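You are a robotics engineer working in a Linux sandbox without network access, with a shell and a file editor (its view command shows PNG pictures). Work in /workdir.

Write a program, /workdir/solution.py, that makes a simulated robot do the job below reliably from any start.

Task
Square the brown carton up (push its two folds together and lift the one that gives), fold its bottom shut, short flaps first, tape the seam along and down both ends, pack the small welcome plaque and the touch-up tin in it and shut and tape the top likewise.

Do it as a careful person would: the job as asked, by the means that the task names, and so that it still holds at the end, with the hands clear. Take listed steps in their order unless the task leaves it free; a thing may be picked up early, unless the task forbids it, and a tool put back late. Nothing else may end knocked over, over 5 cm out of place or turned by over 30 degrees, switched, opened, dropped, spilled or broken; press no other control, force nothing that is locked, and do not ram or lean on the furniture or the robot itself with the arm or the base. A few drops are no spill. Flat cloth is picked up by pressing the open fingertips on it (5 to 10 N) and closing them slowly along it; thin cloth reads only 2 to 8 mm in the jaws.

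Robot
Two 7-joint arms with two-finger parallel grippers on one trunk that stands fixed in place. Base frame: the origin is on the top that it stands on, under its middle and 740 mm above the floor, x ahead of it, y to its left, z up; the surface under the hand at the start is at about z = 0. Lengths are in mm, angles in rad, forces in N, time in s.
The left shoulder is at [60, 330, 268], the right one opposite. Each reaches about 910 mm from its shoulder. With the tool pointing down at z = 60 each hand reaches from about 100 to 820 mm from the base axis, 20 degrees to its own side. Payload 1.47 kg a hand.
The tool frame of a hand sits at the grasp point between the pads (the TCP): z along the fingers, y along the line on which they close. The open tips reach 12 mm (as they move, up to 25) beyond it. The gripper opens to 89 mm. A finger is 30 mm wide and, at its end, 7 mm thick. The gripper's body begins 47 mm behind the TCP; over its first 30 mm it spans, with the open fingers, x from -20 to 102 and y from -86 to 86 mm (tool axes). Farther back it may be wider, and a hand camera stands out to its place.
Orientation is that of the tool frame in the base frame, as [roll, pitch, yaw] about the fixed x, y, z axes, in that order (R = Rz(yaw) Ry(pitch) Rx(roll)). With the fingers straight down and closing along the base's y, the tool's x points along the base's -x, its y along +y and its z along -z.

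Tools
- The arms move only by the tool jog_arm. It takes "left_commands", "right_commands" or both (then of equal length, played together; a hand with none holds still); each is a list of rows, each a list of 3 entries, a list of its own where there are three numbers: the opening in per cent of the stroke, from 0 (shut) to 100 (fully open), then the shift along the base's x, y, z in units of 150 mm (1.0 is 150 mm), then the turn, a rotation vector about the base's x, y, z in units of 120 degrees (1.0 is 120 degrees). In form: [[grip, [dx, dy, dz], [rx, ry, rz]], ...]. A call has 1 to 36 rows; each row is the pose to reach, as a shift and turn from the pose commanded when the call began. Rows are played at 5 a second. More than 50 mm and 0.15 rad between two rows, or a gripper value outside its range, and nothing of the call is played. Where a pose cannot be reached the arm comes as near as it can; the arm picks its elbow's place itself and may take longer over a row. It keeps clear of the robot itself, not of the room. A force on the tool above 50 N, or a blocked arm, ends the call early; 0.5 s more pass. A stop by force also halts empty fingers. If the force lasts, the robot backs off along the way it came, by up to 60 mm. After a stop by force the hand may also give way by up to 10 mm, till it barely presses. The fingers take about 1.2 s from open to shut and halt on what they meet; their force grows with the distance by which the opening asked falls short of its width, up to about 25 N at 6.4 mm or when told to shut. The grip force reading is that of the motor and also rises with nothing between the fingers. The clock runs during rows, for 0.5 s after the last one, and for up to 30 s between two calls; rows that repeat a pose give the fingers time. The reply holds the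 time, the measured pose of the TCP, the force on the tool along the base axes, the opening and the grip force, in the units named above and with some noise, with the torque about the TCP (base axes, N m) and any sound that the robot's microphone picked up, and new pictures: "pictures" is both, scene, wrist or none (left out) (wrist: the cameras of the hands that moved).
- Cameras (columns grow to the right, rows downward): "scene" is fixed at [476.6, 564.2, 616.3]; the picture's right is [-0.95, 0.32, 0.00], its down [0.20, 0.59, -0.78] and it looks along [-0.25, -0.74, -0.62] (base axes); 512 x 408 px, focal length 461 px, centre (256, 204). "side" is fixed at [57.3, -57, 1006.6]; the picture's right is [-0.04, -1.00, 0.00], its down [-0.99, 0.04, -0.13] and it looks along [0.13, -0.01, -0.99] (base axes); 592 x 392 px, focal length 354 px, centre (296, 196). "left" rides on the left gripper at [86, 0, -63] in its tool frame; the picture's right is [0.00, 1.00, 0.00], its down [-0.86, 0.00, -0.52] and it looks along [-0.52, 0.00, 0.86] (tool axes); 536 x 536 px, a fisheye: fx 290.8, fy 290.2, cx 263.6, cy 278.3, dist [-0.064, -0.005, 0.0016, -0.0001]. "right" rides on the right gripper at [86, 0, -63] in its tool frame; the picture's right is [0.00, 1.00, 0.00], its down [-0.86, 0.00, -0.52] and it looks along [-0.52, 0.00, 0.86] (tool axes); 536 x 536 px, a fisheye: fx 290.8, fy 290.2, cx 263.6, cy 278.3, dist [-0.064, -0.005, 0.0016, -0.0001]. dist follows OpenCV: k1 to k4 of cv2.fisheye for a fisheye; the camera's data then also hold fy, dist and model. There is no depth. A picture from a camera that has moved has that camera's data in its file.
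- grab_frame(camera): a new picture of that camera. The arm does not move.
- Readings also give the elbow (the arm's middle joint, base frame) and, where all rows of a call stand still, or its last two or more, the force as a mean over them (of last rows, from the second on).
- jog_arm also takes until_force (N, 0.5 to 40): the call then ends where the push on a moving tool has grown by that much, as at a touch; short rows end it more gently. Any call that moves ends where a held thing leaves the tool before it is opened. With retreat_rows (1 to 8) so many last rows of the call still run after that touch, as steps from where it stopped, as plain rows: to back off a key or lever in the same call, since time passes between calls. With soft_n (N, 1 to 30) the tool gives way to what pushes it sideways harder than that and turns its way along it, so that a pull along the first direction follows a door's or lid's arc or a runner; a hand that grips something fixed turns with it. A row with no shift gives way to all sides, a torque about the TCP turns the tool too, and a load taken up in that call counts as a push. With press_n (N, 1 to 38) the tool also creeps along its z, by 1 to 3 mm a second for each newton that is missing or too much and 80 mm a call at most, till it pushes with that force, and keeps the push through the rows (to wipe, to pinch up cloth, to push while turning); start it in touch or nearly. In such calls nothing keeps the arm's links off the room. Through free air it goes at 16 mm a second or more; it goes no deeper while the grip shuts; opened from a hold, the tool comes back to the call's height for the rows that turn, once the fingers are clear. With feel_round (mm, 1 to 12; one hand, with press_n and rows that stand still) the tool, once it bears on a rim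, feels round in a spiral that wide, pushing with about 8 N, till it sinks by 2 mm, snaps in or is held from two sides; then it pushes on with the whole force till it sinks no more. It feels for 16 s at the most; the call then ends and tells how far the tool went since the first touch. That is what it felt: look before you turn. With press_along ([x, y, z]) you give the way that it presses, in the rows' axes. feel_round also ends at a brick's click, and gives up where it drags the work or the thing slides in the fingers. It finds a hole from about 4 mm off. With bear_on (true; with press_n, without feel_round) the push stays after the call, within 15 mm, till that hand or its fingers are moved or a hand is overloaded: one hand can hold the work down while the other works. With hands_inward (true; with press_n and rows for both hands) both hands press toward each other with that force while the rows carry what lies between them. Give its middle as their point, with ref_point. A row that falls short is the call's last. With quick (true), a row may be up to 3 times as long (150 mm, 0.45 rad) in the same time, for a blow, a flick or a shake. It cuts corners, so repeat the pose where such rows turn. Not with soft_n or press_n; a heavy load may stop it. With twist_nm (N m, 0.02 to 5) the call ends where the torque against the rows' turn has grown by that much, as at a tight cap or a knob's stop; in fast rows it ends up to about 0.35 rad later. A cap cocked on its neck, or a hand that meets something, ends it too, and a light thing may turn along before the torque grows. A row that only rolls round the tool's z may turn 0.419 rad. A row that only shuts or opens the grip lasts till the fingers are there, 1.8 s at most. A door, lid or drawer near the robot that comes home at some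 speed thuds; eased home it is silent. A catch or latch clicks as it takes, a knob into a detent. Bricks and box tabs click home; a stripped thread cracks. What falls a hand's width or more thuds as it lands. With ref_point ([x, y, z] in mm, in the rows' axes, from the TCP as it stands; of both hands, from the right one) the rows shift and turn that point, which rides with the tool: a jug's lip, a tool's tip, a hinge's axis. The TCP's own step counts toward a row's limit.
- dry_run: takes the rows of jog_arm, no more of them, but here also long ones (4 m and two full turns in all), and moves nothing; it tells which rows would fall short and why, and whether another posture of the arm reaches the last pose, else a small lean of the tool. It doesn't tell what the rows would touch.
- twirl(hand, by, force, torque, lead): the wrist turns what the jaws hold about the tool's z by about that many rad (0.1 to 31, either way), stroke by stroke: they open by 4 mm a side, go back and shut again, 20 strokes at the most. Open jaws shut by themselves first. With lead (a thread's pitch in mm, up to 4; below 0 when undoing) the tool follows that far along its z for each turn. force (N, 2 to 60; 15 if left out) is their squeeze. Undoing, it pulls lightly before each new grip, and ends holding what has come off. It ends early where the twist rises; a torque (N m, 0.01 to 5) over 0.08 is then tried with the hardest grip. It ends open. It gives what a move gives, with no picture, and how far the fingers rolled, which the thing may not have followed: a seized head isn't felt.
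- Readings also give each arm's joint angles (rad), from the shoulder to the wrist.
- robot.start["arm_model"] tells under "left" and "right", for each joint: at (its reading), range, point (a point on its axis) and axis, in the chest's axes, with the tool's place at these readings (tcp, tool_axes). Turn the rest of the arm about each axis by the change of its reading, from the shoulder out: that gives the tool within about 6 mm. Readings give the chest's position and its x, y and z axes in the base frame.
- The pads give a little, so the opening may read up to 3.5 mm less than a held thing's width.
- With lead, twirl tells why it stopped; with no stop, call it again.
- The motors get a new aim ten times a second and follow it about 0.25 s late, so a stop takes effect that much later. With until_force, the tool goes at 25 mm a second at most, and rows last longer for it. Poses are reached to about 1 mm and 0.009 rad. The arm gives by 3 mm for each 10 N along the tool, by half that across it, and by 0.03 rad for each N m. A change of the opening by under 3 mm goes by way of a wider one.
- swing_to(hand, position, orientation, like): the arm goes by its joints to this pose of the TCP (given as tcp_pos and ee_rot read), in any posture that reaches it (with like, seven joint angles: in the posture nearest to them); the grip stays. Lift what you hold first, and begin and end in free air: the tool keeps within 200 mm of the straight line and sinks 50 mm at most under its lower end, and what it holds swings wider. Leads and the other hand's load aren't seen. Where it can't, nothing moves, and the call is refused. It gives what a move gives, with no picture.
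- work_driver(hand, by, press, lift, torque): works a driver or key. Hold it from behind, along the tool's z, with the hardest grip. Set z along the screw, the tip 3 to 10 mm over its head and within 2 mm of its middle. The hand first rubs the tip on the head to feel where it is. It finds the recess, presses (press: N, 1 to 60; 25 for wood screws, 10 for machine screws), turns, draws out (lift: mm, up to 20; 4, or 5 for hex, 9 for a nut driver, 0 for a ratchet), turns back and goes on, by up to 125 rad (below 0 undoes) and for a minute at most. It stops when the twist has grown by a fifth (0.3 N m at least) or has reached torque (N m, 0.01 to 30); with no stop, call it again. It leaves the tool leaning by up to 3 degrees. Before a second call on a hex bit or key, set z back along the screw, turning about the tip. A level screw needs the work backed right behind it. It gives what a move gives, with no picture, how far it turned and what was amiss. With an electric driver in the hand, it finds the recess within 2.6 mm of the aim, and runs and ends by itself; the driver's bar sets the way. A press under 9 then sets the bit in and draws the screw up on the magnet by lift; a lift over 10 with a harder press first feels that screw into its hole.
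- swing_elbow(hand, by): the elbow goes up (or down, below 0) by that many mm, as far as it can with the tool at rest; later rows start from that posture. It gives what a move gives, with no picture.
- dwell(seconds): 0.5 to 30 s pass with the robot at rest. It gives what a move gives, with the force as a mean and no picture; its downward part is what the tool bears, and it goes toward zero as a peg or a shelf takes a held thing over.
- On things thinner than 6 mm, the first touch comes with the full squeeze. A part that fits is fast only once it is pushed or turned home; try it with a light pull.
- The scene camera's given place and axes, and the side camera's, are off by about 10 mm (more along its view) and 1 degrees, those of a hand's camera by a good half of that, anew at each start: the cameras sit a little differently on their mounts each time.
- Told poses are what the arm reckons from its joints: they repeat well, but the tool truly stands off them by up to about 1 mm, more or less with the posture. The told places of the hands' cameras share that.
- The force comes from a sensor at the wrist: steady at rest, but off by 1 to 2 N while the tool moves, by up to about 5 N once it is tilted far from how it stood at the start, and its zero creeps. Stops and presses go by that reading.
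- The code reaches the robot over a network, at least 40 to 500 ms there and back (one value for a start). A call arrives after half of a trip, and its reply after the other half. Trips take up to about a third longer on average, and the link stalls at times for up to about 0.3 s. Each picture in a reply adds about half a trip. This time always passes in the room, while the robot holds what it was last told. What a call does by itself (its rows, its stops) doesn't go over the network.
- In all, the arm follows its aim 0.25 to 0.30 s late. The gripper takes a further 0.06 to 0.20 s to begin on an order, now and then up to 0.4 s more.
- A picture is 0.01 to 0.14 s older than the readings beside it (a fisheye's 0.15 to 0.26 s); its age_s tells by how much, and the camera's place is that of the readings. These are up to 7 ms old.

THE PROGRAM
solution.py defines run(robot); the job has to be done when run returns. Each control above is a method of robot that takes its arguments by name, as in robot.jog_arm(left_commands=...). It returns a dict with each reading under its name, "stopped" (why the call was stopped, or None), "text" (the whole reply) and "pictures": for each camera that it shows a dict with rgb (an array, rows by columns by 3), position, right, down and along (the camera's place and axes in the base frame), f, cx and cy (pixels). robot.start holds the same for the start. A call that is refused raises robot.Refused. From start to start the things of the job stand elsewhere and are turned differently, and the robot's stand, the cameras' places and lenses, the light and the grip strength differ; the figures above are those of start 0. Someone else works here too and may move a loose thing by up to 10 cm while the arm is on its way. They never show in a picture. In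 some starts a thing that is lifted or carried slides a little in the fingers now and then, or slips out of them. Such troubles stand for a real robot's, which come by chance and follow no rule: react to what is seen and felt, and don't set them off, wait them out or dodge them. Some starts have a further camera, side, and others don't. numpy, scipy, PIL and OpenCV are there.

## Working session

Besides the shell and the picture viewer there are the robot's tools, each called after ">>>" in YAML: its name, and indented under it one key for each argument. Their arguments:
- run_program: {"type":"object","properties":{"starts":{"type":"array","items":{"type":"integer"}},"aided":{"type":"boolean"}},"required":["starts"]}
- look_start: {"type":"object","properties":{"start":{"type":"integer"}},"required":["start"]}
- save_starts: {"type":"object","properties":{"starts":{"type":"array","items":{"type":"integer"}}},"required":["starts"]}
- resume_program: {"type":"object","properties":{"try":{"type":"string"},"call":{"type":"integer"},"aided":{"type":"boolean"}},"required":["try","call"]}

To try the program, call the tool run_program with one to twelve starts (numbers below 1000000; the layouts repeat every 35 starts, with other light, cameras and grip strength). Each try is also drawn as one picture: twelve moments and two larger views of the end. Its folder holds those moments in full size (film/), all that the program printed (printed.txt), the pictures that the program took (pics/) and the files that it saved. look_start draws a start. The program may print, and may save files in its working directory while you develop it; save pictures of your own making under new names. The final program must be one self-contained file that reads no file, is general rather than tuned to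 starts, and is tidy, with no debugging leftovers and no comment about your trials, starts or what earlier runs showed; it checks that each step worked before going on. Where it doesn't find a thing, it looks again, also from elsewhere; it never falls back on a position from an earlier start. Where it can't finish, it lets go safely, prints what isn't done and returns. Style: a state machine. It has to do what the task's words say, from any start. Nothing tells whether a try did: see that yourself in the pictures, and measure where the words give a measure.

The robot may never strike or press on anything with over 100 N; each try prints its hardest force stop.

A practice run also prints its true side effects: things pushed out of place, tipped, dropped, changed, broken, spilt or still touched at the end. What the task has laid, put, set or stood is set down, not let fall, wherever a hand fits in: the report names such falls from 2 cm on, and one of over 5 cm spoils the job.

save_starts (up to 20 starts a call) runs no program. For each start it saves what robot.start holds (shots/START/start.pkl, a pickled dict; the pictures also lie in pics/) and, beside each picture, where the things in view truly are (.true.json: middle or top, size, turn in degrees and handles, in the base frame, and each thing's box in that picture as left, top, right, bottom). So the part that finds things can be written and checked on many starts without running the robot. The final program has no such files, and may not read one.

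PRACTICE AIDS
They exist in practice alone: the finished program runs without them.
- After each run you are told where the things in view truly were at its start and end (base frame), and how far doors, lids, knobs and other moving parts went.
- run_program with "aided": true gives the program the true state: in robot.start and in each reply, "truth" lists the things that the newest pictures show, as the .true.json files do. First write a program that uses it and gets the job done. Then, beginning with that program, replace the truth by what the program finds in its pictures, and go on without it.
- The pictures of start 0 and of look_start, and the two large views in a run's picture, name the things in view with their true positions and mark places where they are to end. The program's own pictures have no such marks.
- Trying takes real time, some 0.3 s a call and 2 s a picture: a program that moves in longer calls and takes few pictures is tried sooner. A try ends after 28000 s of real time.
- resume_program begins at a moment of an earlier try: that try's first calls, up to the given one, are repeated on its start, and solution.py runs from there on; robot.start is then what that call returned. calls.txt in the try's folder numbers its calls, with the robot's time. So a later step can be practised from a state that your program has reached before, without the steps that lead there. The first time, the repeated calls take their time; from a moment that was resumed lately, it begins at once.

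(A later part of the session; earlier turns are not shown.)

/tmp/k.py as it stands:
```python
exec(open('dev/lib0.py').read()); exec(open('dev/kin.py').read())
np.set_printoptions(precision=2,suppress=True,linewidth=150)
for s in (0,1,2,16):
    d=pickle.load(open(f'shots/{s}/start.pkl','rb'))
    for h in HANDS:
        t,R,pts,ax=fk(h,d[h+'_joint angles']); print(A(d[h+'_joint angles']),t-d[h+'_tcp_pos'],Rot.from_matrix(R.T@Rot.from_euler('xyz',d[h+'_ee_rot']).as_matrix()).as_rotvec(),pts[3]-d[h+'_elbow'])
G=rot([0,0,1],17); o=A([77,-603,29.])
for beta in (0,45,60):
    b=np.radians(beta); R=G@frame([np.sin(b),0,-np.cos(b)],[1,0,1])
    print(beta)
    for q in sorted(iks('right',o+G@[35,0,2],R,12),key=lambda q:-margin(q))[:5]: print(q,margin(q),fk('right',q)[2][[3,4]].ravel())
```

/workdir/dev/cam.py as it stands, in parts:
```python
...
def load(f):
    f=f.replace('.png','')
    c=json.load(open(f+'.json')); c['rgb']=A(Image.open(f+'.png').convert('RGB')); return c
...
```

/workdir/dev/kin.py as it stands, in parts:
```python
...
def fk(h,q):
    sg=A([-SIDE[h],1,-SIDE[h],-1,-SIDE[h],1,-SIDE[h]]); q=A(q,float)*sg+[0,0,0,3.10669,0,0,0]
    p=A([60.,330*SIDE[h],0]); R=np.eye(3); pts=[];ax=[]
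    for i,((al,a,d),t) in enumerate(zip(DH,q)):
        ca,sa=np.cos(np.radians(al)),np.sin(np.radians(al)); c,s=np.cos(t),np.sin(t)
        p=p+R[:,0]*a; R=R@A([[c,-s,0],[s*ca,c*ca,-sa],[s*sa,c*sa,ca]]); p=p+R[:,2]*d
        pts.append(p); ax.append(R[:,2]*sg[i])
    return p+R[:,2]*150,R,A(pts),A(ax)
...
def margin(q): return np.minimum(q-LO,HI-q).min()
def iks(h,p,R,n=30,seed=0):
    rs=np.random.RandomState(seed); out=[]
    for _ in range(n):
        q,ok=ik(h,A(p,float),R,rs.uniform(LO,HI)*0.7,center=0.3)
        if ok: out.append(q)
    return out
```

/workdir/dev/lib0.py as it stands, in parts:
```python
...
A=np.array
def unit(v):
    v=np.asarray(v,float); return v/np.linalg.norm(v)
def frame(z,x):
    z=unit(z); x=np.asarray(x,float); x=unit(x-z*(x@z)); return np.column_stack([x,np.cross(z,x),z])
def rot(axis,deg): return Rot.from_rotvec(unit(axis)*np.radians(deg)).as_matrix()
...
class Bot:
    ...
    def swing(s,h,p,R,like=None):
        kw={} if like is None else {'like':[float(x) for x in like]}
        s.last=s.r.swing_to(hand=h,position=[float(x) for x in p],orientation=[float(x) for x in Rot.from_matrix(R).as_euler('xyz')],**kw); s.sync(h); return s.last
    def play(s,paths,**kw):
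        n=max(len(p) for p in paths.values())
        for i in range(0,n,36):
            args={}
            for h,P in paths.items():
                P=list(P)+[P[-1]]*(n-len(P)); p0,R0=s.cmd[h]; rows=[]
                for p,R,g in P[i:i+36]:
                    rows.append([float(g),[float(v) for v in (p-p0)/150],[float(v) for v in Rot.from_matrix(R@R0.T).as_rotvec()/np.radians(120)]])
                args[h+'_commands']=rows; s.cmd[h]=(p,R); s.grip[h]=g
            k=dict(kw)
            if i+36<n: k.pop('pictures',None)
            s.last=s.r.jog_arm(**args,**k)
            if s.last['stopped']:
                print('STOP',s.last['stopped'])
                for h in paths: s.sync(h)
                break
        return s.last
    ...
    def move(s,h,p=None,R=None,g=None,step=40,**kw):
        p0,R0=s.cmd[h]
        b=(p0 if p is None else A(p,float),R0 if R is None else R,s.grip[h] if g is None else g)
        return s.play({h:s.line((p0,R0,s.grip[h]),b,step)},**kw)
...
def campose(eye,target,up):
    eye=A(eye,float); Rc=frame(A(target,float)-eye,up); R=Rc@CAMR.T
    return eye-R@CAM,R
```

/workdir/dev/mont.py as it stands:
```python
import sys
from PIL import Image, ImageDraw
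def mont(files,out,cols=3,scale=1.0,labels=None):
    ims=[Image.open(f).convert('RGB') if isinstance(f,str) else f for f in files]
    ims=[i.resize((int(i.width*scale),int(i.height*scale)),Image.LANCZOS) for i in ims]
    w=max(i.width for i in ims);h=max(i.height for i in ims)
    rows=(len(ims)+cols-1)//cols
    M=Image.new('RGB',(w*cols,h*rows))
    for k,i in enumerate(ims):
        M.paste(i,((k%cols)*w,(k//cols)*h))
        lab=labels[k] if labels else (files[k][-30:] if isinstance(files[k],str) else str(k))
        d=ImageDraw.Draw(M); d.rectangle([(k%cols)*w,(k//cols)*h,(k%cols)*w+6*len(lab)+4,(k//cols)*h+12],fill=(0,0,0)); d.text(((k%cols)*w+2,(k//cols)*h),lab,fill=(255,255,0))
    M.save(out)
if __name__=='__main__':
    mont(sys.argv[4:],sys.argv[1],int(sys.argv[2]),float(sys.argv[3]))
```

```bash
cd /workdir; sed -i 's/3.10669,0,0,0/np.pi,0,0,0/' dev/kin.py; python3 /tmp/k.py | head -8; cat >> dev/lib0.py <<'E'
np.set_printoptions(precision=2,suppress=True,linewidth=170)
def thing(r,name):
    for t in r.get('truth',[]):
        if t['name']==name: return t
def show(b,tag,h='right'):
    r=b.last; print(tag,r['clock'],'p',r[h+'_tcp_pos'],'F',r.get(h+'_mean force',r[h+'_force']),'T',r[h+'_wrist_torque'],'w',r[h+'_gripper_width'],r[h+'_grip_force'],{k:v for k,v in r.items() if not k.startswith(('left_','right_','chest')) and k not in('text','clock','truth','pictures') and v and 'allow' not in k})
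def gunframe(d,th):
    d=unit(d); n=A([0,0,1.]); t=np.radians(th); u=-(d*np.cos(t)+n*np.sin(t)); v=n*np.cos(t)-d*np.sin(t); return np.column_stack([u,v,np.cross(u,v)])
def best(h,p,R,q0=None):
    S=iks(h,p,R,12)
    return max(S,key=lambda q:min(margin(q),0.5)+fk(h,q)[2][3][2]/1000-(0 if q0 is None else 0.1*np.abs(q-q0).sum()))
E
cat > dev/e2.py <<'E'
def run(robot):
    b=Bot(robot); h='right'
    b.move('left',[300,250,300])
    G=rot([0,0,1],17); o=A([77,-603,29.]); be=np.radians(45)
    Rg=frame([np.sin(be),0,-np.cos(be)],[1,0,1]); pg=A([30,0,2.]); ROL=A([235,-32,0.])
    R=G@Rg; p=o+G@pg
    b.swing(h,p+[0,0,90],R,like=[-0.24,-0.88,-1.84,2.66,-0.35,0.8,-1.91]); print(b.last['right_joint angles'])
    b.move(h,p,R,g=60,step=20); b.move(h); show(b,'at')
    b.move(h,g=0,pictures='wrist'); show(b,'grip')
    b.move(h,p+[0,0,30],step=8); b.play({h:[(*b.cmd[h],0)]*3}); show(b,'lift')
    b.move(h,p+[0,0,200],step=25,pictures='both'); show(b,'lift'); print(thing(b.last,'red tape gun'))
    def tcp(c,th):
        G=gunframe([-1,0,0],th); return A(c,float)+G@(pg-ROL),G@Rg
    p,R=tcp([265,-100,80],80); q=best(h,p,R,A(b.last['right_joint angles'])); print(q)
    b.swing(h,p,R,like=q); show(b,'over')
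    p2,R2=campose([230,60,110],[220,-100,40],[0,0,-1]); b.swing('left',p2,R2,like=best('left',p2,R2))
    b.play({h:[(p,R,0)]*3,'left':[(p2,R2,100)]*3},pictures='both'); show(b,'over'); print(thing(b.last,'red tape gun'))
    b.move(h,*tcp([265,-100,10],80),step=4,until_force=4); show(b,'touch')
    b.play({h:[(*b.cmd[h],0)]*3}); show(b,'rest'); robot.grab_frame(camera='left')
    for k in range(8):
        p,R=b.cmd[h]; b.play({h:[(p+[-4*j,0,0],R,0) for j in (1,2,3)]}); show(b,'drag')
    print(thing(robot.grab_frame(camera='left'),'brown carton'))
E
cat dev/lib0.py dev/kin.py dev/e2.py > solution.py
```

```text
[ 0.22  0.34  0.46  1.56 -0.15  1.28 -2.44] [-0.62 -0.53 -0.92] [ 0. -0. -0.] [ 0.32  0.18 -0.43]
[ 1.23 -0.92 -0.67  2.24 -0.52  1.68 -2.42] [ 0.17 -0.88 -0.21] [ 0. -0. -0.] [-0.83 -0.43  0.24]
[ 1.42 -0.7  -0.88  2.28 -0.53  1.38 -2.36] [-0.22  0.43 -0.38] [ 0. -0.  0.] [-0.07  0.33  0.4 ]
[ 0.52 -0.07  0.    2.06  0.    1.15 -2.62] [0.3  0.05 0.18] [ 0.  0. -0.] [-0.3  -0.15 -0.05]
[ 0.47 -0.09  0.04  2.06  0.    1.17 -2.63] [0.4  0.24 0.25] [0. 0. 0.] [-0.15  0.46 -0.45]
[ 1.3  -0.75 -0.72  2.15 -0.46  1.6  -2.43] [ 0.15  0.02 -0.77] [-0. -0. -0.] [-0.27  0.16  0.21]
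[ 0.47 -0.11  0.03  2.08  0.01  1.17 -2.64] [ 0.28  0.31 -0.35] [-0.  0.  0.] [0.94 0.16 0.05]
[ 1.35 -0.64 -0.85  2.31 -0.48  1.32 -2.4 ] [-0.02 -0.32 -0.05] [ 0.  0. -0.] [ 0.28 -0.7  -0.26]
```

>>> run_program:
  starts: [0]
  aided: true

```text
start 0: the program crashed; ended at 16 s after 9 calls; force stops 0; side effects: tape gun is still touched; picture: runs/004_start0/film.png
truly, at the start (base frame, mm): brown carton middle [138.0, -147.0, 2.0], turned -86.0 degrees; small welcome plaque middle [291.0, 172.0, 10.0], turned -50.0 degrees; brown carton inside top [93.0, -150.0, 89.0], turned -86.0 degrees; touch-up tin middle [112.0, 67.0, 23.0], turned 123.0 degrees; carton leaflet middle [548.0, -206.0, 133.0], turned -102.0 degrees; brown carton back top flap middle [242.0, -311.0, 12.0], turned to 0.0 degrees (shut 90.0, open 0.0); brown carton right top flap middle [241.0, -346.0, 5.0], turned to -0.0 degrees (shut 90.0, open 0.0); brown carton back wall middle [149.0, -317.0, 12.0], turned to 178.0 degrees (shut 90.0, open 0.0); brown carton front top flap middle [232.0, -141.0, 2.0], turned to 0.0 degrees (shut 90.0, open 0.0); brown carton left top flap middle [225.0, -106.0, 9.0], turned to 0.0 degrees (shut 90.0, open 0.0); red tape gun middle [161.0, -559.0, 29.0], turned 17.0 degrees; brown carton left wall middle [136.0, -112.0, 9.0], turned to 2.0 degrees (shut 90.0, open 0.0); brown carton back bottom flap middle [55.0, -323.0, 12.0], turned to 0.0 degrees (shut 90.0, open 0.0)
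truly, at the end (base frame, mm): brown carton middle [138.0, -147.0, 2.0], turned -86.0 degrees; small welcome plaque middle [291.0, 172.0, 10.0], turned -50.0 degrees; brown carton inside top [93.0, -150.0, 89.0], turned -86.0 degrees; touch-up tin middle [112.0, 67.0, 23.0], turned 123.0 degrees; red tape gun middle [160.0, -559.0, 203.0], turned 17.0 degrees; brown carton right bottom flap middle [61.0, -357.0, 5.0], turned to -0.0 degrees (shut 90.0, open 0.0); brown carton right wall middle [151.0, -352.0, 5.0], turned to 2.0 degrees (shut 90.0, open 0.0); brown carton back bottom flap middle [55.0, -323.0, 12.0], turned to 0.0 degrees (shut 90.0, open 0.0); brown carton back wall middle [149.0, -317.0, 12.0], turned to 178.0 degrees (shut 90.0, open 0.0); brown carton right top flap middle [241.0, -346.0, 5.0], turned to -0.0 degrees (shut 90.0, open 0.0); brown carton back top flap middle [242.0, -311.0, 12.0], turned to 0.0 degrees (shut 90.0, open 0.0)
truly, parts that move: brown carton back top flap turns from 90 (shut) to 0 (open) degrees: 0 at the start, 0 to 0 on the way, 0 at the end; brown carton right top flap turns from 90 (shut) to 0 (open) degrees: -0 at the start, -0 to -0 on the way, -0 at the end; brown carton back wall turns from 90 (shut) to 0 (open) degrees: 178 at the start, 178 to 178 on the way, 178 at the end; brown carton front top flap turns from 90 (shut) to 0 (open) degrees: 0 at the start, 0 to 0 on the way, 0 at the end; brown carton left top flap turns from 90 (shut) to 0 (open) degrees: 0 at the start, 0 to 0 on the way, 0 at the end; brown carton left wall turns from 90 (shut) to 0 (open) degrees: 2 at the start, 2 to 2 on the way, 2 at the end; brown carton back bottom flap turns from 90 (shut) to 0 (open) degrees: 0 at the start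, 0 to 0 on the way, 0 at the end; brown carton front bottom flap turns from 90 (shut) to 0 (open) degrees: 0 at the start, 0 to 0 on the way, 0 at the end
[-0.511, -0.871, -1.436, 2.672, -0.178, 1.054, -1.862]
at 8.4 p [106.3, -593.8, 30.4] F [0.7, -0.08, 0.37] T [0.01, 0.13, 0.04] w 52.8 0.0 {}
grip 10.0 p [106.3, -593.9, 30.4] F [0.76, -0.07, 0.5] T [-0.03, 0.14, 0.03] w 22.1 24.7 {}
lift 13.2 p [105.9, -594.4, 60.6] F [0.81, -0.03, -3.95] T [-0.18, 0.4, 0.02] w 22.1 25.0 {}
lift 15.5 p [106.5, -593.5, 231.5] F [0.6, 0.0, -4.0] T [-0.19, 0.39, 0.01] w 22.1 25.1 {}
{'name': 'red tape gun', 'centre': [160.0, -559.0, 203.0], 'size': [307.0, 125.0, 58.0], 'yaw': 17.0, 'tilt': 2, 'foot_top_z': [170.0, 237.0], 'handles': [[76.0, -603.0, 206.0]]}
[ 0.77 -0.55 -0.45  2.53 -2.49 -0.81 -1.7 ]
Traceback (most recent call last):
  File "solution.py", line 107, in run
    b.swing(h,p,R,like=q); show(b,'over')
    ~~~~~~~^^^^^^^^^^^^^^
  File "solution.py", line 21, in swing
    s.last=s.r.swing_to(hand=h,position=[float(x) for x in p],orientation=[float(x) for x in Rot.from_matrix(R).as_euler('xyz')],**kw); s.sync(h); return s.last
           ~~~~~~~~~~~~^^^^^^^^^^^^^^^^^^^^^^^^^^^^^^^^^^^^^^^^^^^^^^^^^^^^^^^^^^^^^^^^^^^^^^^^^^^^^^^^^^^^^^^^^^^^^^^^^^^^^^^^^^^^^^^
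Refused: it found no way there; nothing moved
```

```bash
cd /workdir; cat > dev/e2.py <<'E'
def run(robot):
    b=Bot(robot); h='right'; b.grip[h]=0; be=np.radians(45)
    Rg=frame([np.sin(be),0,-np.cos(be)],[1,0,1]); pg=A([30,0,2.]); ROL=A([235,-32,0.])
    def tcp(c,th):
        G=gunframe([0,-1,0],th); return A(c,float)+G@(pg-ROL),G@Rg
    b.move(h,[270,-540,330]); print(b.last['right_joint angles'])
    b.move(h,*tcp([290,-420,150],80)); print(b.last['right_joint angles'])
    p,R=tcp([240,-100,80],80); b.move(h,p,R); print(b.last['right_joint angles']); show(b,'over')
    p2,R2=campose([250,80,150],[240,-100,40],[0,0,-1]); b.swing('left',p2,R2)
    b.play({h:[(p,R,0)]*3,'left':[(p2,R2,100)]*3},pictures='both'); show(b,'over'); print(thing(b.last,'red tape gun'))
    b.move(h,*tcp([240,-100,10],80),step=4,until_force=4); show(b,'touch')
    b.play({h:[(*b.cmd[h],0)]*3}); show(b,'rest'); robot.grab_frame(camera='left')
    for k in range(8):
        p,R=b.cmd[h]; b.play({h:[(p+[0,-4*j,0],R,0) for j in (1,2,3)]}); show(b,'drag')
    print(thing(robot.grab_frame(camera='left'),'brown carton'))
E
cat dev/lib0.py dev/kin.py dev/e2.py > solution.py; cat runs/004*/calls.txt
```

```text
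1 2.5 s jog_arm
2 5.5 s swing_to
3 7.4 s jog_arm
4 8.4 s jog_arm
5 10.0 s jog_arm
6 11.8 s jog_arm
7 13.2 s jog_arm
8 15.5 s jog_arm
```

>>> resume_program:
  try: "004_start0"
  call: 8
  aided: true

```text
start 0: the program ran to its end; ended at 48 s after 17 calls; force stops 0; side effects: tape gun is still touched; picture: runs/005_start0/film.png
truly, at the start (base frame, mm): brown carton middle [138.0, -147.0, 2.0], turned -86.0 degrees; small welcome plaque middle [291.0, 172.0, 10.0], turned -50.0 degrees; brown carton inside top [93.0, -150.0, 89.0], turned -86.0 degrees; touch-up tin middle [112.0, 67.0, 23.0], turned 123.0 degrees; carton leaflet middle [548.0, -206.0, 133.0], turned -102.0 degrees; brown carton back top flap middle [242.0, -311.0, 12.0], turned to 0.0 degrees (shut 90.0, open 0.0); brown carton right top flap middle [241.0, -346.0, 5.0], turned to -0.0 degrees (shut 90.0, open 0.0); brown carton back wall middle [149.0, -317.0, 12.0], turned to 178.0 degrees (shut 90.0, open 0.0); brown carton front top flap middle [232.0, -141.0, 2.0], turned to 0.0 degrees (shut 90.0, open 0.0); brown carton left top flap middle [225.0, -106.0, 9.0], turned to 0.0 degrees (shut 90.0, open 0.0); red tape gun middle [161.0, -559.0, 29.0], turned 17.0 degrees; brown carton left wall middle [136.0, -112.0, 9.0], turned to 2.0 degrees (shut 90.0, open 0.0); brown carton back bottom flap middle [55.0, -323.0, 12.0], turned to 0.0 degrees (shut 90.0, open 0.0)
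truly, at the end (base frame, mm): brown carton middle [138.0, -147.0, 2.0], turned -86.0 degrees; small welcome plaque middle [291.0, 172.0, 10.0], turned -50.0 degrees; brown carton inside top [93.0, -150.0, 89.0], turned -86.0 degrees; touch-up tin middle [112.0, 67.0, 23.0], turned 123.0 degrees; red tape gun middle [208.0, -178.0, 232.0], turned 129.0 degrees; brown carton left top flap middle [225.0, -106.0, 9.0], turned to 0.0 degrees (shut 90.0, open 0.0); brown carton front top flap middle [232.0, -141.0, 2.0], turned to 0.0 degrees (shut 90.0, open 0.0); brown carton left wall middle [136.0, -112.0, 9.0], turned to 2.0 degrees (shut 90.0, open 0.0); brown carton left bottom flap middle [46.0, -118.0, 9.0], turned to 0.0 degrees (shut 90.0, open 0.0); brown carton front bottom flap middle [44.0, -153.0, 2.0], turned to 0.0 degrees (shut 90.0, open 0.0); brown carton back top flap middle [242.0, -311.0, 12.0], turned to 0.0 degrees (shut 90.0, open 0.0); brown carton back wall middle [149.0, -317.0, 12.0], turned to 178.0 degrees (shut 90.0, open 0.0); carton leaflet middle [548.0, -206.0, 133.0], turned -102.0 degrees; brown carton back bottom flap middle [55.0, -323.0, 12.0], turned to 0.0 degrees (shut 90.0, open 0.0)
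truly, parts that move: brown carton back top flap turns from 90 (shut) to 0 (open) degrees: 0 at the start, 0 to 0 on the way, 0 at the end; brown carton right top flap turns from 90 (shut) to 0 (open) degrees: -0 at the start, -0 to -0 on the way, -0 at the end; brown carton back wall turns from 90 (shut) to 0 (open) degrees: 178 at the start, 178 to 178 on the way, 178 at the end; brown carton front top flap turns from 90 (shut) to 0 (open) degrees: 0 at the start, 0 to 0 on the way, 0 at the end; brown carton left top flap turns from 90 (shut) to 0 (open) degrees: 0 at the start, 0 to 0 on the way, 0 at the end; brown carton left wall turns from 90 (shut) to 0 (open) degrees: 2 at the start, 2 to 2 on the way, 2 at the end; brown carton back bottom flap turns from 90 (shut) to 0 (open) degrees: 0 at the start, 0 to 0 on the way, 0 at the end; brown carton front bottom flap turns from 90 (shut) to 0 (open) degrees: 0 at the start, 0 to 0 on the way, 0 at the end
[-0.492, -0.988, -0.613, 2.604, 0.251, 1.152, -1.306]
[-0.45, -0.12, 0.148, 1.854, -0.098, 2.183, -0.407]
[-0.183, -0.229, 0.607, 2.143, 0.529, 1.89, 0.272]
over 24.7 p [239.9, -105.1, 287.5] F [0.2, -0.3, -4.2] T [-0.1, -0.11, -0.04] w 22.1 25.0 {}
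over 30.9 p [240.7, -109.0, 290.9] F [-4.69, -13.45, 9.14] T [-0.24, 0.35, 0.6] w 22.1 25.0 {}
{'name': 'red tape gun', 'centre': [207.0, -83.0, 234.0], 'size': [307.0, 125.0, 58.0], 'yaw': 129.0, 'tilt': 97, 'foot_top_z': [70.0, 398.0], 'handles': [[219.0, -115.0, 323.0]]}
STOP stopped in row 3 (right hand): the force on the tool changed by as much as was asked; the commanded pose now lies on the row's line, as far along as the tool got
touch 32.7 p [240.8, -108.8, 288.0] F [-0.6, -0.4, -4.3] T [-0.16, -0.13, 0.04] w 22.1 25.2 {'stopped': "stopped in row 3 (right hand): the force on the tool changed by as much as was asked; the commanded pose now lies on the row's line, as far along as the tool got", 'stopped in row 3 (right hand)': "the force on the tool changed by as much as was asked; the commanded pose now lies on the row's line, as far along as the tool got"}
rest 34.9 p [241.6, -108.4, 288.2] F [-0.85, -0.33, -4.43] T [-0.15, -0.11, 0.08] w 22.1 25.0 {}
drag 36.8 p [241.4, -120.1, 288.3] F [-0.6, 0.1, -4.2] T [-0.15, -0.23, 0.0] w 22.1 25.3 {}
drag 38.2 p [241.3, -132.7, 288.0] F [-0.4, 0.0, -4.4] T [-0.13, -0.18, 0.0] w 22.1 25.3 {}
drag 39.7 p [241.8, -144.3, 288.3] F [-0.4, 0.0, -4.4] T [-0.14, -0.18, -0.01] w 22.1 24.8 {}
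drag 41.2 p [241.7, -156.0, 288.3] F [-0.4, -0.2, -4.3] T [-0.12, -0.18, -0.02] w 22.1 24.8 {}
drag 42.6 p [242.3, -167.9, 288.1] F [-0.3, -0.1, -4.4] T [-0.13, -0.17, -0.01] w 22.1 25.2 {}
drag 44.1 p [241.7, -180.2, 288.4] F [-0.5, 0.0, -4.2] T [-0.14, -0.2, -0.01] w 22.1 25.6 {}
drag 45.5 p [241.7, -192.0, 288.3] F [-0.4, 0.1, -4.4] T [-0.15, -0.17, 0.01] w 22.1 24.6 {}
drag 46.9 p [241.8, -203.9, 288.2] F [-0.3, 0.0, -4.3] T [-0.14, -0.17, -0.01] w 22.1 25.0 {}
{'name': 'brown carton', 'centre': [138.0, -147.0, 2.0], 'size': [240.0, 101.0, 4.0], 'yaw': -86.0, 'tilt': 0, 'foot_top_z': [0.0, 4.0]}
```

View /workdir/runs/005_start0/film.png

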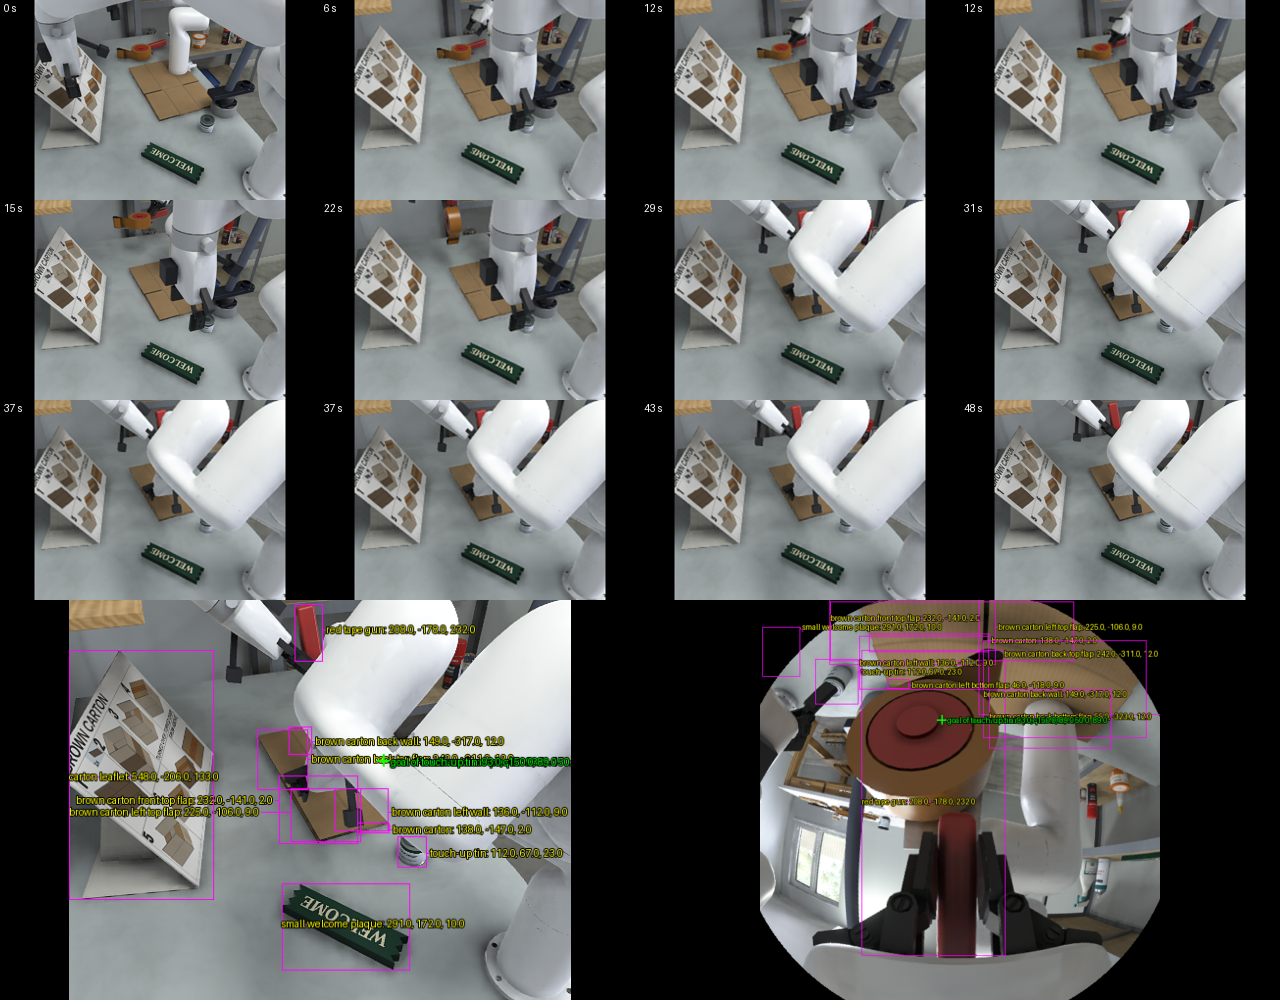

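```bash
cd /workdir; cat runs/005*/calls.txt; ls runs/005*/pics; python3 -c "
from PIL import Image
import glob
print(Image.open(sorted(glob.glob('runs/005*/film/*'))[0]).size)"
```

```text
1 2.5 s jog_arm
2 5.5 s swing_to
3 7.4 s jog_arm
4 8.4 s jog_arm
5 10.0 s jog_arm
6 11.8 s jog_arm
7 13.2 s jog_arm
8 15.5 s jog_arm
9 18.4 s jog_arm
10 22.0 s jog_arm
11 24.7 s jog_arm
12 29.4 s swing_to
13 30.9 s jog_arm
14 32.7 s jog_arm
15 34.9 s jog_arm
16 35.2 s grab_frame
17 36.8 s jog_arm
18 38.2 s jog_arm
19 39.7 s jog_arm
20 41.2 s jog_arm
21 42.6 s jog_arm
22 44.1 s jog_arm
23 45.5 s jog_arm
24 46.9 s jog_arm
25 47.2 s grab_frame
011_right.json
011_right.png
011_scene.json
011_scene.png
018_left.json
018_left.png
018_right.json
018_right.png
018_scene.json
018_scene.png
021_left.json
021_left.png
032_left.json
032_left.png
(640, 400)
```

```bash
cd /workdir; python3 - <<'E'
s=open('dev/lib0.py').read()
s=s.replace("if not k.startswith(('left_','right_','chest'))","if not k.startswith(('left_','right_','chest','stopped'))").replace("print('STOP',s.last['stopped'])","print('STOP',s.last['stopped'][:110])")
open('dev/lib0.py','w').write(s)
E
cat > dev/e2.py <<'E'
def run(robot):
    b=Bot(robot); h='right'; b.grip[h]=0; be=np.radians(45)
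    Rg=frame([np.sin(be),0,-np.cos(be)],[1,0,1]); pg=A([30,0,2.]); ROL=A([235,-32,0.])
    def tcp(c,th):
        G=gunframe([0,-1,0],th); return A(c,float)+G@(pg-ROL),G@Rg
    def rest(t): b.play({h:[(*b.cmd[h],0)]*3}); show(b,t)
    b.move(h,*tcp([240,-240,60],70)); rest('over')
    R2=frame([0,-.3,-1],[0,1,0])
    b.move('left',[215,-35,150],R2); b.move('left',[215,-35,40]); b.move('left',[215,-35,10],until_force=15); show(b,'L','left')
    b.move(h,*tcp([240,-240,10],70),step=4,until_force=4); rest('touch'); robot.grab_frame(camera='left')
    for k in range(8):
        p,R=b.cmd[h]; b.play({h:[(p+[0,-4*j,0],R,0) for j in (1,2,3)]}); show(b,'drag')
    rest('dragged'); robot.grab_frame(camera='left')
    for k in range(3):
        p,R=b.cmd[h]; b.play({h:[(p+[0,0,4*j],R,0) for j in (1,2,3)]}); show(b,'lift')
    robot.grab_frame(camera='left')
    for k in range(3):
        p,R=b.cmd[h]; b.play({h:[(p+[0,0,4*j],R,0) for j in (1,2,3)]}); show(b,'lift')
    robot.grab_frame(camera='left')
E
cat dev/lib0.py dev/kin.py dev/e2.py > solution.py
```

```text
(no output)
```

>>> resume_program:
  try: "005_start0"
  call: 10
  aided: true

```text
start 0: the program ran to its end; ended at 68 s after 27 calls; force stops 0; side effects: carton left top is still touched; tape gun is still touched; picture: runs/006_start0/film.png
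truly, at the start (base frame, mm): brown carton middle [138.0, -147.0, 2.0], turned -86.0 degrees; small welcome plaque middle [291.0, 172.0, 10.0], turned -50.0 degrees; brown carton inside top [93.0, -150.0, 89.0], turned -86.0 degrees; touch-up tin middle [112.0, 67.0, 23.0], turned 123.0 degrees; carton leaflet middle [548.0, -206.0, 133.0], turned -102.0 degrees; brown carton back top flap middle [242.0, -311.0, 12.0], turned to 0.0 degrees (shut 90.0, open 0.0); brown carton right top flap middle [241.0, -346.0, 5.0], turned to -0.0 degrees (shut 90.0, open 0.0); brown carton back wall middle [149.0, -317.0, 12.0], turned to 178.0 degrees (shut 90.0, open 0.0); brown carton front top flap middle [232.0, -141.0, 2.0], turned to 0.0 degrees (shut 90.0, open 0.0); brown carton left top flap middle [225.0, -106.0, 9.0], turned to 0.0 degrees (shut 90.0, open 0.0); red tape gun middle [161.0, -559.0, 29.0], turned 17.0 degrees; brown carton left wall middle [136.0, -112.0, 9.0], turned to 2.0 degrees (shut 90.0, open 0.0); brown carton back bottom flap middle [55.0, -323.0, 12.0], turned to 0.0 degrees (shut 90.0, open 0.0)
truly, at the end (base frame, mm): brown carton middle [138.0, -148.0, 2.0], turned -86.0 degrees; small welcome plaque middle [291.0, 172.0, 10.0], turned -50.0 degrees; brown carton inside top [93.0, -150.0, 89.0], turned -86.0 degrees; touch-up tin middle [112.0, 67.0, 23.0], turned 123.0 degrees; brown carton left top flap middle [225.0, -107.0, 8.0], turned to 0.3 degrees (shut 90.0, open 0.0); red tape gun middle [217.0, -354.0, 248.0], turned 104.0 degrees; brown carton front top flap middle [231.0, -142.0, 2.0], turned to 0.0 degrees (shut 90.0, open 0.0); brown carton left wall middle [135.0, -113.0, 9.0], turned to 2.0 degrees (shut 90.0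, open 0.0); brown carton left bottom flap middle [46.0, -118.0, 9.0], turned to 0.0 degrees (shut 90.0, open 0.0); brown carton front bottom flap middle [44.0, -153.0, 2.0], turned to -0.0 degrees (shut 90.0, open 0.0); brown carton back top flap middle [242.0, -311.0, 11.0], turned to 0.4 degrees (shut 90.0, open 0.0); brown carton back wall middle [148.0, -317.0, 12.0], turned to 178.0 degrees (shut 90.0, open 0.0); brown carton back bottom flap middle [54.0, -323.0, 12.0], turned to 0.0 degrees (shut 90.0, open 0.0); carton leaflet middle [548.0, -206.0, 133.0], turned -102.0 degrees
truly, parts that move: brown carton back top flap turns from 90 (shut) to 0 (open) degrees: 0 at the start, 0 to 0.4 on the way, 0.4 at the end; brown carton right top flap turns from 90 (shut) to 0 (open) degrees: -0 at the start, -0.1 to -0 on the way, -0.1 at the end; brown carton back wall turns from 90 (shut) to 0 (open) degrees: 178 at the start, 178 to 178 on the way, 178 at the end; brown carton front top flap turns from 90 (shut) to 0 (open) degrees: 0 at the start, 0 to 0 on the way, 0 at the end; brown carton left top flap turns from 90 (shut) to 0 (open) degrees: 0 at the start, 0 to 0.3 on the way, 0.3 at the end; brown carton left wall turns from 90 (shut) to 0 (open) degrees: 2 at the start, 2 to 2 on the way, 2 at the end; brown carton back bottom flap turns from 90 (shut) to 0 (open) degrees: 0 at the start, 0 to 0 on the way, 0 at the end; brown carton right bottom flap turns from 90 (shut) to 0 (open) degrees: -0 at the start, -0 to -0 on the way, -0 at the end
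STOP stopped in row 3 (right hand): the arm was blocked; the commanded pose is now the measured one
over 25.7 p [283.9, -398.9, 340.1] F [-0.38, -0.09, -4.29] T [-0.15, -0.17, -0.01] w 22.1 24.8 {'stops so far': 1}
STOP stopped in row 1 (left hand): the force on the tool changed by as much as was asked; the commanded pose now li
L 32.7 p [215.3, -35.7, 22.4] F [0.0, 1.3, 2.9] T [0.07, 0.05, 0.03] w 88.8 0.4 {'stops so far': 1}
STOP stopped in row 6 (right hand): the force on the tool changed by as much as was asked; the commanded pose now l
touch 44.1 p [247.7, -293.5, 228.8] F [-0.42, -0.09, -3.64] T [-0.15, -0.13, -0.03] w 22.1 25.1 {'stops so far': 1}
drag 45.9 p [247.7, -305.9, 229.0] F [-0.3, 0.0, -4.0] T [-0.18, -0.13, -0.01] w 22.1 24.6 {'stops so far': 1}
drag 47.4 p [247.9, -318.0, 228.7] F [-0.3, -0.1, -3.5] T [-0.13, -0.14, -0.04] w 22.1 25.0 {'stops so far': 1}
drag 48.9 p [247.1, -329.6, 229.0] F [-0.4, 0.1, -4.2] T [-0.17, -0.14, 0.0] w 22.1 25.5 {'stops so far': 1}
drag 50.3 p [247.6, -342.2, 228.7] F [-0.2, 0.1, -3.6] T [-0.17, -0.12, 0.0] w 22.1 24.5 {'stops so far': 1}
drag 51.8 p [247.3, -354.1, 228.9] F [-0.4, 0.1, -3.9] T [-0.18, -0.16, -0.01] w 22.1 25.4 {'stops so far': 1}
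drag 53.2 p [247.6, -366.4, 228.9] F [-0.4, 0.0, -3.9] T [-0.18, -0.16, -0.01] w 22.1 25.3 {'stops so far': 1}
drag 54.6 p [247.9, -378.1, 228.9] F [0.0, -0.1, -0.4] T [-0.12, -0.11, 0.01] w 22.1 25.2 {'stops so far': 1}
drag 56.1 p [247.2, -390.2, 228.9] F [-0.3, 0.0, -2.3] T [-0.14, -0.13, -0.01] w 22.1 25.3 {'stops so far': 1}
dragged 57.5 p [247.2, -390.0, 229.0] F [-0.4, -0.01, -2.95] T [-0.13, -0.11, -0.02] w 22.1 24.9 {'stops so far': 1}
lift 59.4 p [247.1, -390.2, 240.6] F [-0.5, 0.0, -4.3] T [-0.19, -0.17, 0.0] w 22.1 25.6 {'stops so far': 1}
lift 60.9 p [247.4, -390.4, 252.1] F [-0.5, 0.0, -4.4] T [-0.19, -0.16, -0.02] w 22.1 24.4 {'stops so far': 1}
lift 62.3 p [247.4, -389.5, 264.8] F [-0.6, 0.0, -4.4] T [-0.19, -0.17, -0.02] w 22.1 25.2 {'stops so far': 1}
lift 64.2 p [247.3, -389.8, 276.2] F [-0.4, 0.0, -4.5] T [-0.18, -0.15, -0.02] w 22.1 25.0 {'stops so far': 1}
lift 65.6 p [247.6, -389.9, 288.7] F [-0.5, 0.0, -4.2] T [-0.2, -0.18, -0.01] w 22.1 24.6 {'stops so far': 1}
lift 67.0 p [247.8, -390.1, 300.8] F [-0.4, 0.1, -4.4] T [-0.19, -0.14, -0.01] w 22.1 24.7 {'stops so far': 1}
```

```bash
cd /workdir; cat > dev/v.py <<'E'
import sys,glob; sys.path.insert(0,'/workdir/dev')
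from mont import mont; from cam import *
# v.py run pattern cols scale [first last]
run=sorted(glob.glob(f'/workdir/runs/{sys.argv[1]}*'))[-1] if sys.argv[1]!='-' else sorted(glob.glob('/workdir/runs/*'))[-1]
fs=sorted(f for p in sys.argv[2].split(',') for f in glob.glob(f'{run}/pics/*{p}*.png') if '/000_' not in f)
if len(sys.argv)>5: fs=fs[int(sys.argv[5]):int(sys.argv[6]) if len(sys.argv)>6 else None]
ims=[]
for f in fs:
    c=load(f); im=Image.fromarray((255*(c['rgb']/255)**.8).astype(np.uint8))
    if c['down'][2]>0.1: im=im.rotate(180)
    ims.append(im)
mont(ims,'/tmp/a.png',int(sys.argv[3]),float(sys.argv[4]),[f.split('/')[-1] for f in fs]); print(run,len(fs))
E
python3 dev/v.py - left 2 1.3
```

```text
/workdir/runs/006_start0 4
```

View /tmp/a.png

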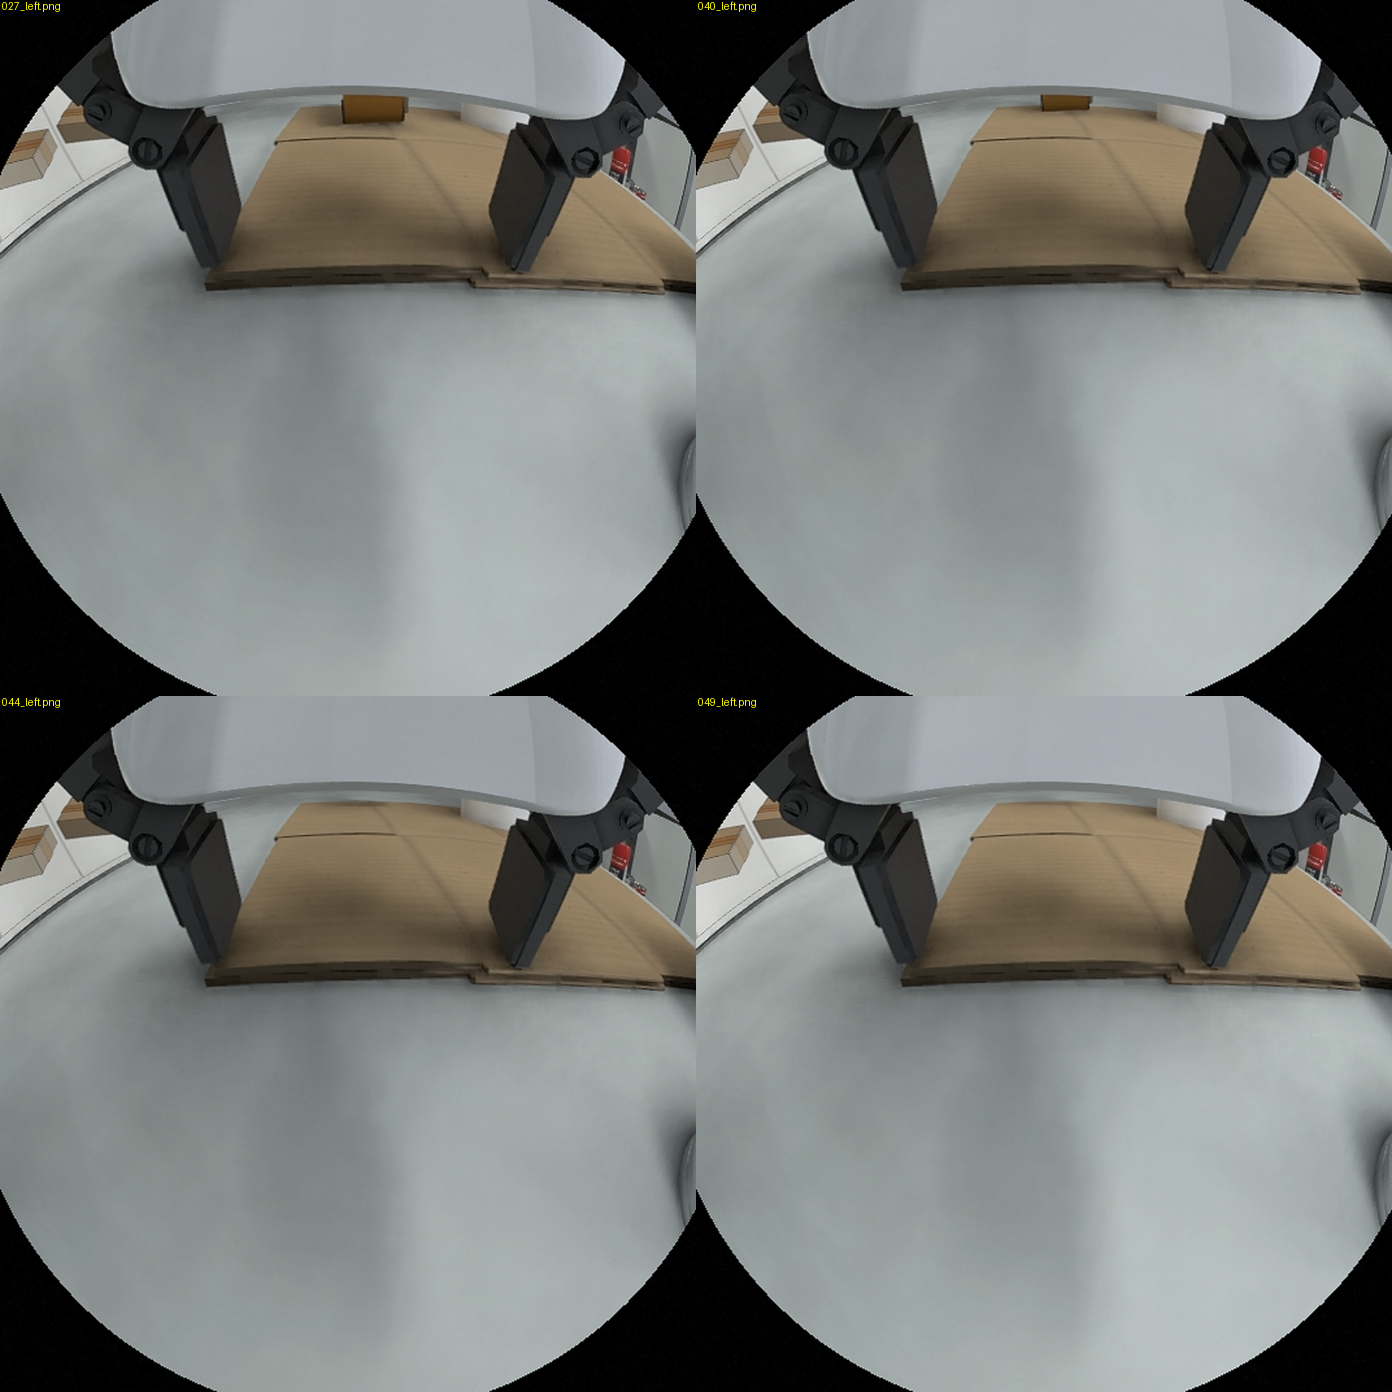

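```bash
cd /workdir; cat runs/006*/calls.txt | sed -n 9,22p; cat > dev/e2.py <<'E'
def run(robot):
    b=Bot(robot); h='right'; b.grip[h]=0; be=np.radians(45)
    def rest(t): b.play({h:[(*b.cmd[h],0)]*3}); show(b,t)
    b.move('left',b.cmd['left'][0]+[0,0,-4]); show(b,'L','left')
    b.move(h,b.cmd[h][0]+[0,0,10]); b.move(h,b.cmd[h][0]+[0,60,0],step=20);  b.move(h,b.cmd[h][0]+[0,0,-10],step=5); rest('a')
    for k in range(2):
        b.move(h,b.cmd[h][0]+[0,0,-2]); rest('press')
    for k in range(6):
        p,R=b.cmd[h]; b.play({h:[(p+[0,-4*j,0],R,0) for j in (1,2,3)]}); show(b,'drag')
    rest('dragged'); robot.grab_frame(camera='left')
    for k in range(3):
        p,R=b.cmd[h]; b.play({h:[(p+[0,0,4*j],R,0) for j in (1,2,3)]}); show(b,'lift')
    print(thing(robot.grab_frame(camera='left'),'red tape gun'))
E
cat dev/lib0.py dev/kin.py dev/e2.py > solution.py
```

```text
9 18.4 s jog_arm
10 23.0 s jog_arm
11 24.2 s jog_arm
12 25.7 s jog_arm
13 29.1 s jog_arm
14 30.6 s jog_arm
15 32.7 s jog_arm
16 40.7 s jog_arm
17 42.7 s jog_arm
18 44.1 s jog_arm
19 44.4 s grab_frame
20 45.9 s jog_arm
21 47.4 s jog_arm
22 48.9 s jog_arm
```

>>> resume_program:
  try: "006_start0"
  call: 18
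  aided: true

```text
start 0: the program ran to its end; ended at 66 s after 21 calls; force stops 0; side effects: carton left is still touched; carton left top is still touched; tape gun is still touched; picture: runs/007_start0/film.png
truly, at the start (base frame, mm): brown carton middle [138.0, -147.0, 2.0], turned -86.0 degrees; small welcome plaque middle [291.0, 172.0, 10.0], turned -50.0 degrees; brown carton inside top [93.0, -150.0, 89.0], turned -86.0 degrees; touch-up tin middle [112.0, 67.0, 23.0], turned 123.0 degrees; carton leaflet middle [548.0, -206.0, 133.0], turned -102.0 degrees; brown carton back top flap middle [242.0, -311.0, 12.0], turned to 0.0 degrees (shut 90.0, open 0.0); brown carton right top flap middle [241.0, -346.0, 5.0], turned to -0.0 degrees (shut 90.0, open 0.0); brown carton back wall middle [149.0, -317.0, 12.0], turned to 178.0 degrees (shut 90.0, open 0.0); brown carton front top flap middle [232.0, -141.0, 2.0], turned to 0.0 degrees (shut 90.0, open 0.0); brown carton left top flap middle [225.0, -106.0, 9.0], turned to 0.0 degrees (shut 90.0, open 0.0); red tape gun middle [161.0, -559.0, 29.0], turned 17.0 degrees; brown carton left wall middle [136.0, -112.0, 9.0], turned to 2.0 degrees (shut 90.0, open 0.0); brown carton back bottom flap middle [55.0, -323.0, 12.0], turned to 0.0 degrees (shut 90.0, open 0.0)
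truly, at the end (base frame, mm): brown carton middle [138.0, -148.0, 2.0], turned -86.0 degrees; small welcome plaque middle [291.0, 172.0, 10.0], turned -50.0 degrees; brown carton inside top [93.0, -150.0, 89.0], turned -86.0 degrees; touch-up tin middle [112.0, 67.0, 23.0], turned 123.0 degrees; brown carton left top flap middle [225.0, -107.0, 8.0], turned to 0.3 degrees (shut 90.0, open 0.0); red tape gun middle [201.0, -214.0, 206.0], turned 95.0 degrees; brown carton front top flap middle [231.0, -142.0, 2.0], turned to 0.0 degrees (shut 90.0, open 0.0); brown carton left wall middle [136.0, -113.0, 9.0], turned to 2.0 degrees (shut 90.0, open 0.0); brown carton left bottom flap middle [46.0, -118.0, 9.0], turned to 0.0 degrees (shut 90.0, open 0.0); brown carton front bottom flap middle [44.0, -154.0, 2.0], turned to -0.0 degrees (shut 90.0, open 0.0); brown carton back top flap middle [242.0, -311.0, 11.0], turned to 0.4 degrees (shut 90.0, open 0.0); brown carton back wall middle [148.0, -317.0, 12.0], turned to 178.0 degrees (shut 90.0, open 0.0); brown carton back bottom flap middle [55.0, -323.0, 12.0], turned to 0.0 degrees (shut 90.0, open 0.0); carton leaflet middle [548.0, -206.0, 133.0], turned -102.0 degrees
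truly, parts that move: brown carton back top flap turns from 90 (shut) to 0 (open) degrees: 0 at the start, 0 to 0.4 on the way, 0.4 at the end; brown carton right top flap turns from 90 (shut) to 0 (open) degrees: -0 at the start, -0.1 to -0 on the way, -0 at the end; brown carton back wall turns from 90 (shut) to 0 (open) degrees: 178 at the start, 178 to 178 on the way, 178 at the end; brown carton front top flap turns from 90 (shut) to 0 (open) degrees: 0 at the start, 0 to 0 on the way, 0 at the end; brown carton left top flap turns from 90 (shut) to 0 (open) degrees: 0 at the start, 0 to 0.3 on the way, 0.3 at the end; brown carton left wall turns from 90 (shut) to 0 (open) degrees: 2 at the start, 2 to 2 on the way, 2 at the end; brown carton back bottom flap turns from 90 (shut) to 0 (open) degrees: 0 at the start, 0 to 0 on the way, 0 at the end; brown carton right bottom flap turns from 90 (shut) to 0 (open) degrees: -0 at the start, -0 to -0 on the way, -0 at the end
L 40.8 p [214.9, -35.0, 21.9] F [0.3, 3.3, 11.9] T [0.17, 0.16, 0.04] w 89.2 0.4 {}
a 46.0 p [230.1, -182.5, 224.8] F [-0.38, -0.03, -4.35] T [-0.2, -0.14, -0.03] w 22.1 24.9 {}
press 48.5 p [230.1, -183.0, 223.3] F [-0.36, -0.22, -0.83] T [-0.07, -0.08, -0.01] w 22.1 24.4 {}
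press 51.0 p [230.5, -182.9, 222.7] F [-0.48, -0.71, 4.45] T [0.08, 0.0, 0.0] w 22.1 25.5 {}
drag 52.4 p [230.7, -194.4, 222.5] F [-0.4, 1.1, 3.1] T [0.4, 0.03, -0.02] w 22.1 25.3 {}
drag 53.8 p [230.8, -206.0, 222.7] F [-0.3, 0.8, 5.1] T [0.47, 0.03, -0.03] w 22.1 24.9 {}
drag 55.2 p [230.8, -217.8, 222.7] F [-0.5, 1.4, 3.2] T [0.42, 0.01, -0.02] w 22.1 24.2 {}
drag 56.7 p [230.6, -229.9, 222.6] F [-0.4, 1.3, 4.7] T [0.58, 0.0, -0.06] w 22.1 25.0 {}
drag 58.1 p [231.2, -241.7, 222.8] F [-0.5, 1.6, 5.6] T [0.63, 0.02, -0.03] w 22.1 24.7 {}
drag 59.6 p [230.6, -253.6, 223.1] F [-0.4, 1.2, 5.8] T [0.62, 0.06, -0.04] w 22.1 24.8 {}
dragged 61.0 p [230.6, -253.6, 223.1] F [-0.39, 1.23, 5.94] T [0.57, 0.03, -0.04] w 22.1 25.2 {}
lift 63.0 p [229.6, -254.8, 232.0] F [-0.4, -0.1, -4.4] T [-0.2, -0.13, -0.02] w 22.1 25.1 {}
lift 64.4 p [229.9, -254.3, 244.1] F [-0.6, 0.0, -4.5] T [-0.21, -0.13, -0.01] w 22.1 25.0 {}
lift 65.9 p [229.8, -254.2, 256.0] F [-0.4, 0.0, -4.2] T [-0.22, -0.15, -0.02] w 22.1 24.9 {}
{'name': 'red tape gun', 'centre': [201.0, -214.0, 206.0], 'size': [307.0, 125.0, 58.0], 'yaw': 95.0, 'tilt': 92, 'foot_top_z': [40.0, 373.0], 'handles': [[205.0, -267.0, 285.0]]}
```

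```bash
cd /workdir; python3 dev/v.py - left 2 1.1
```

```text
/workdir/runs/007_start0 2
```

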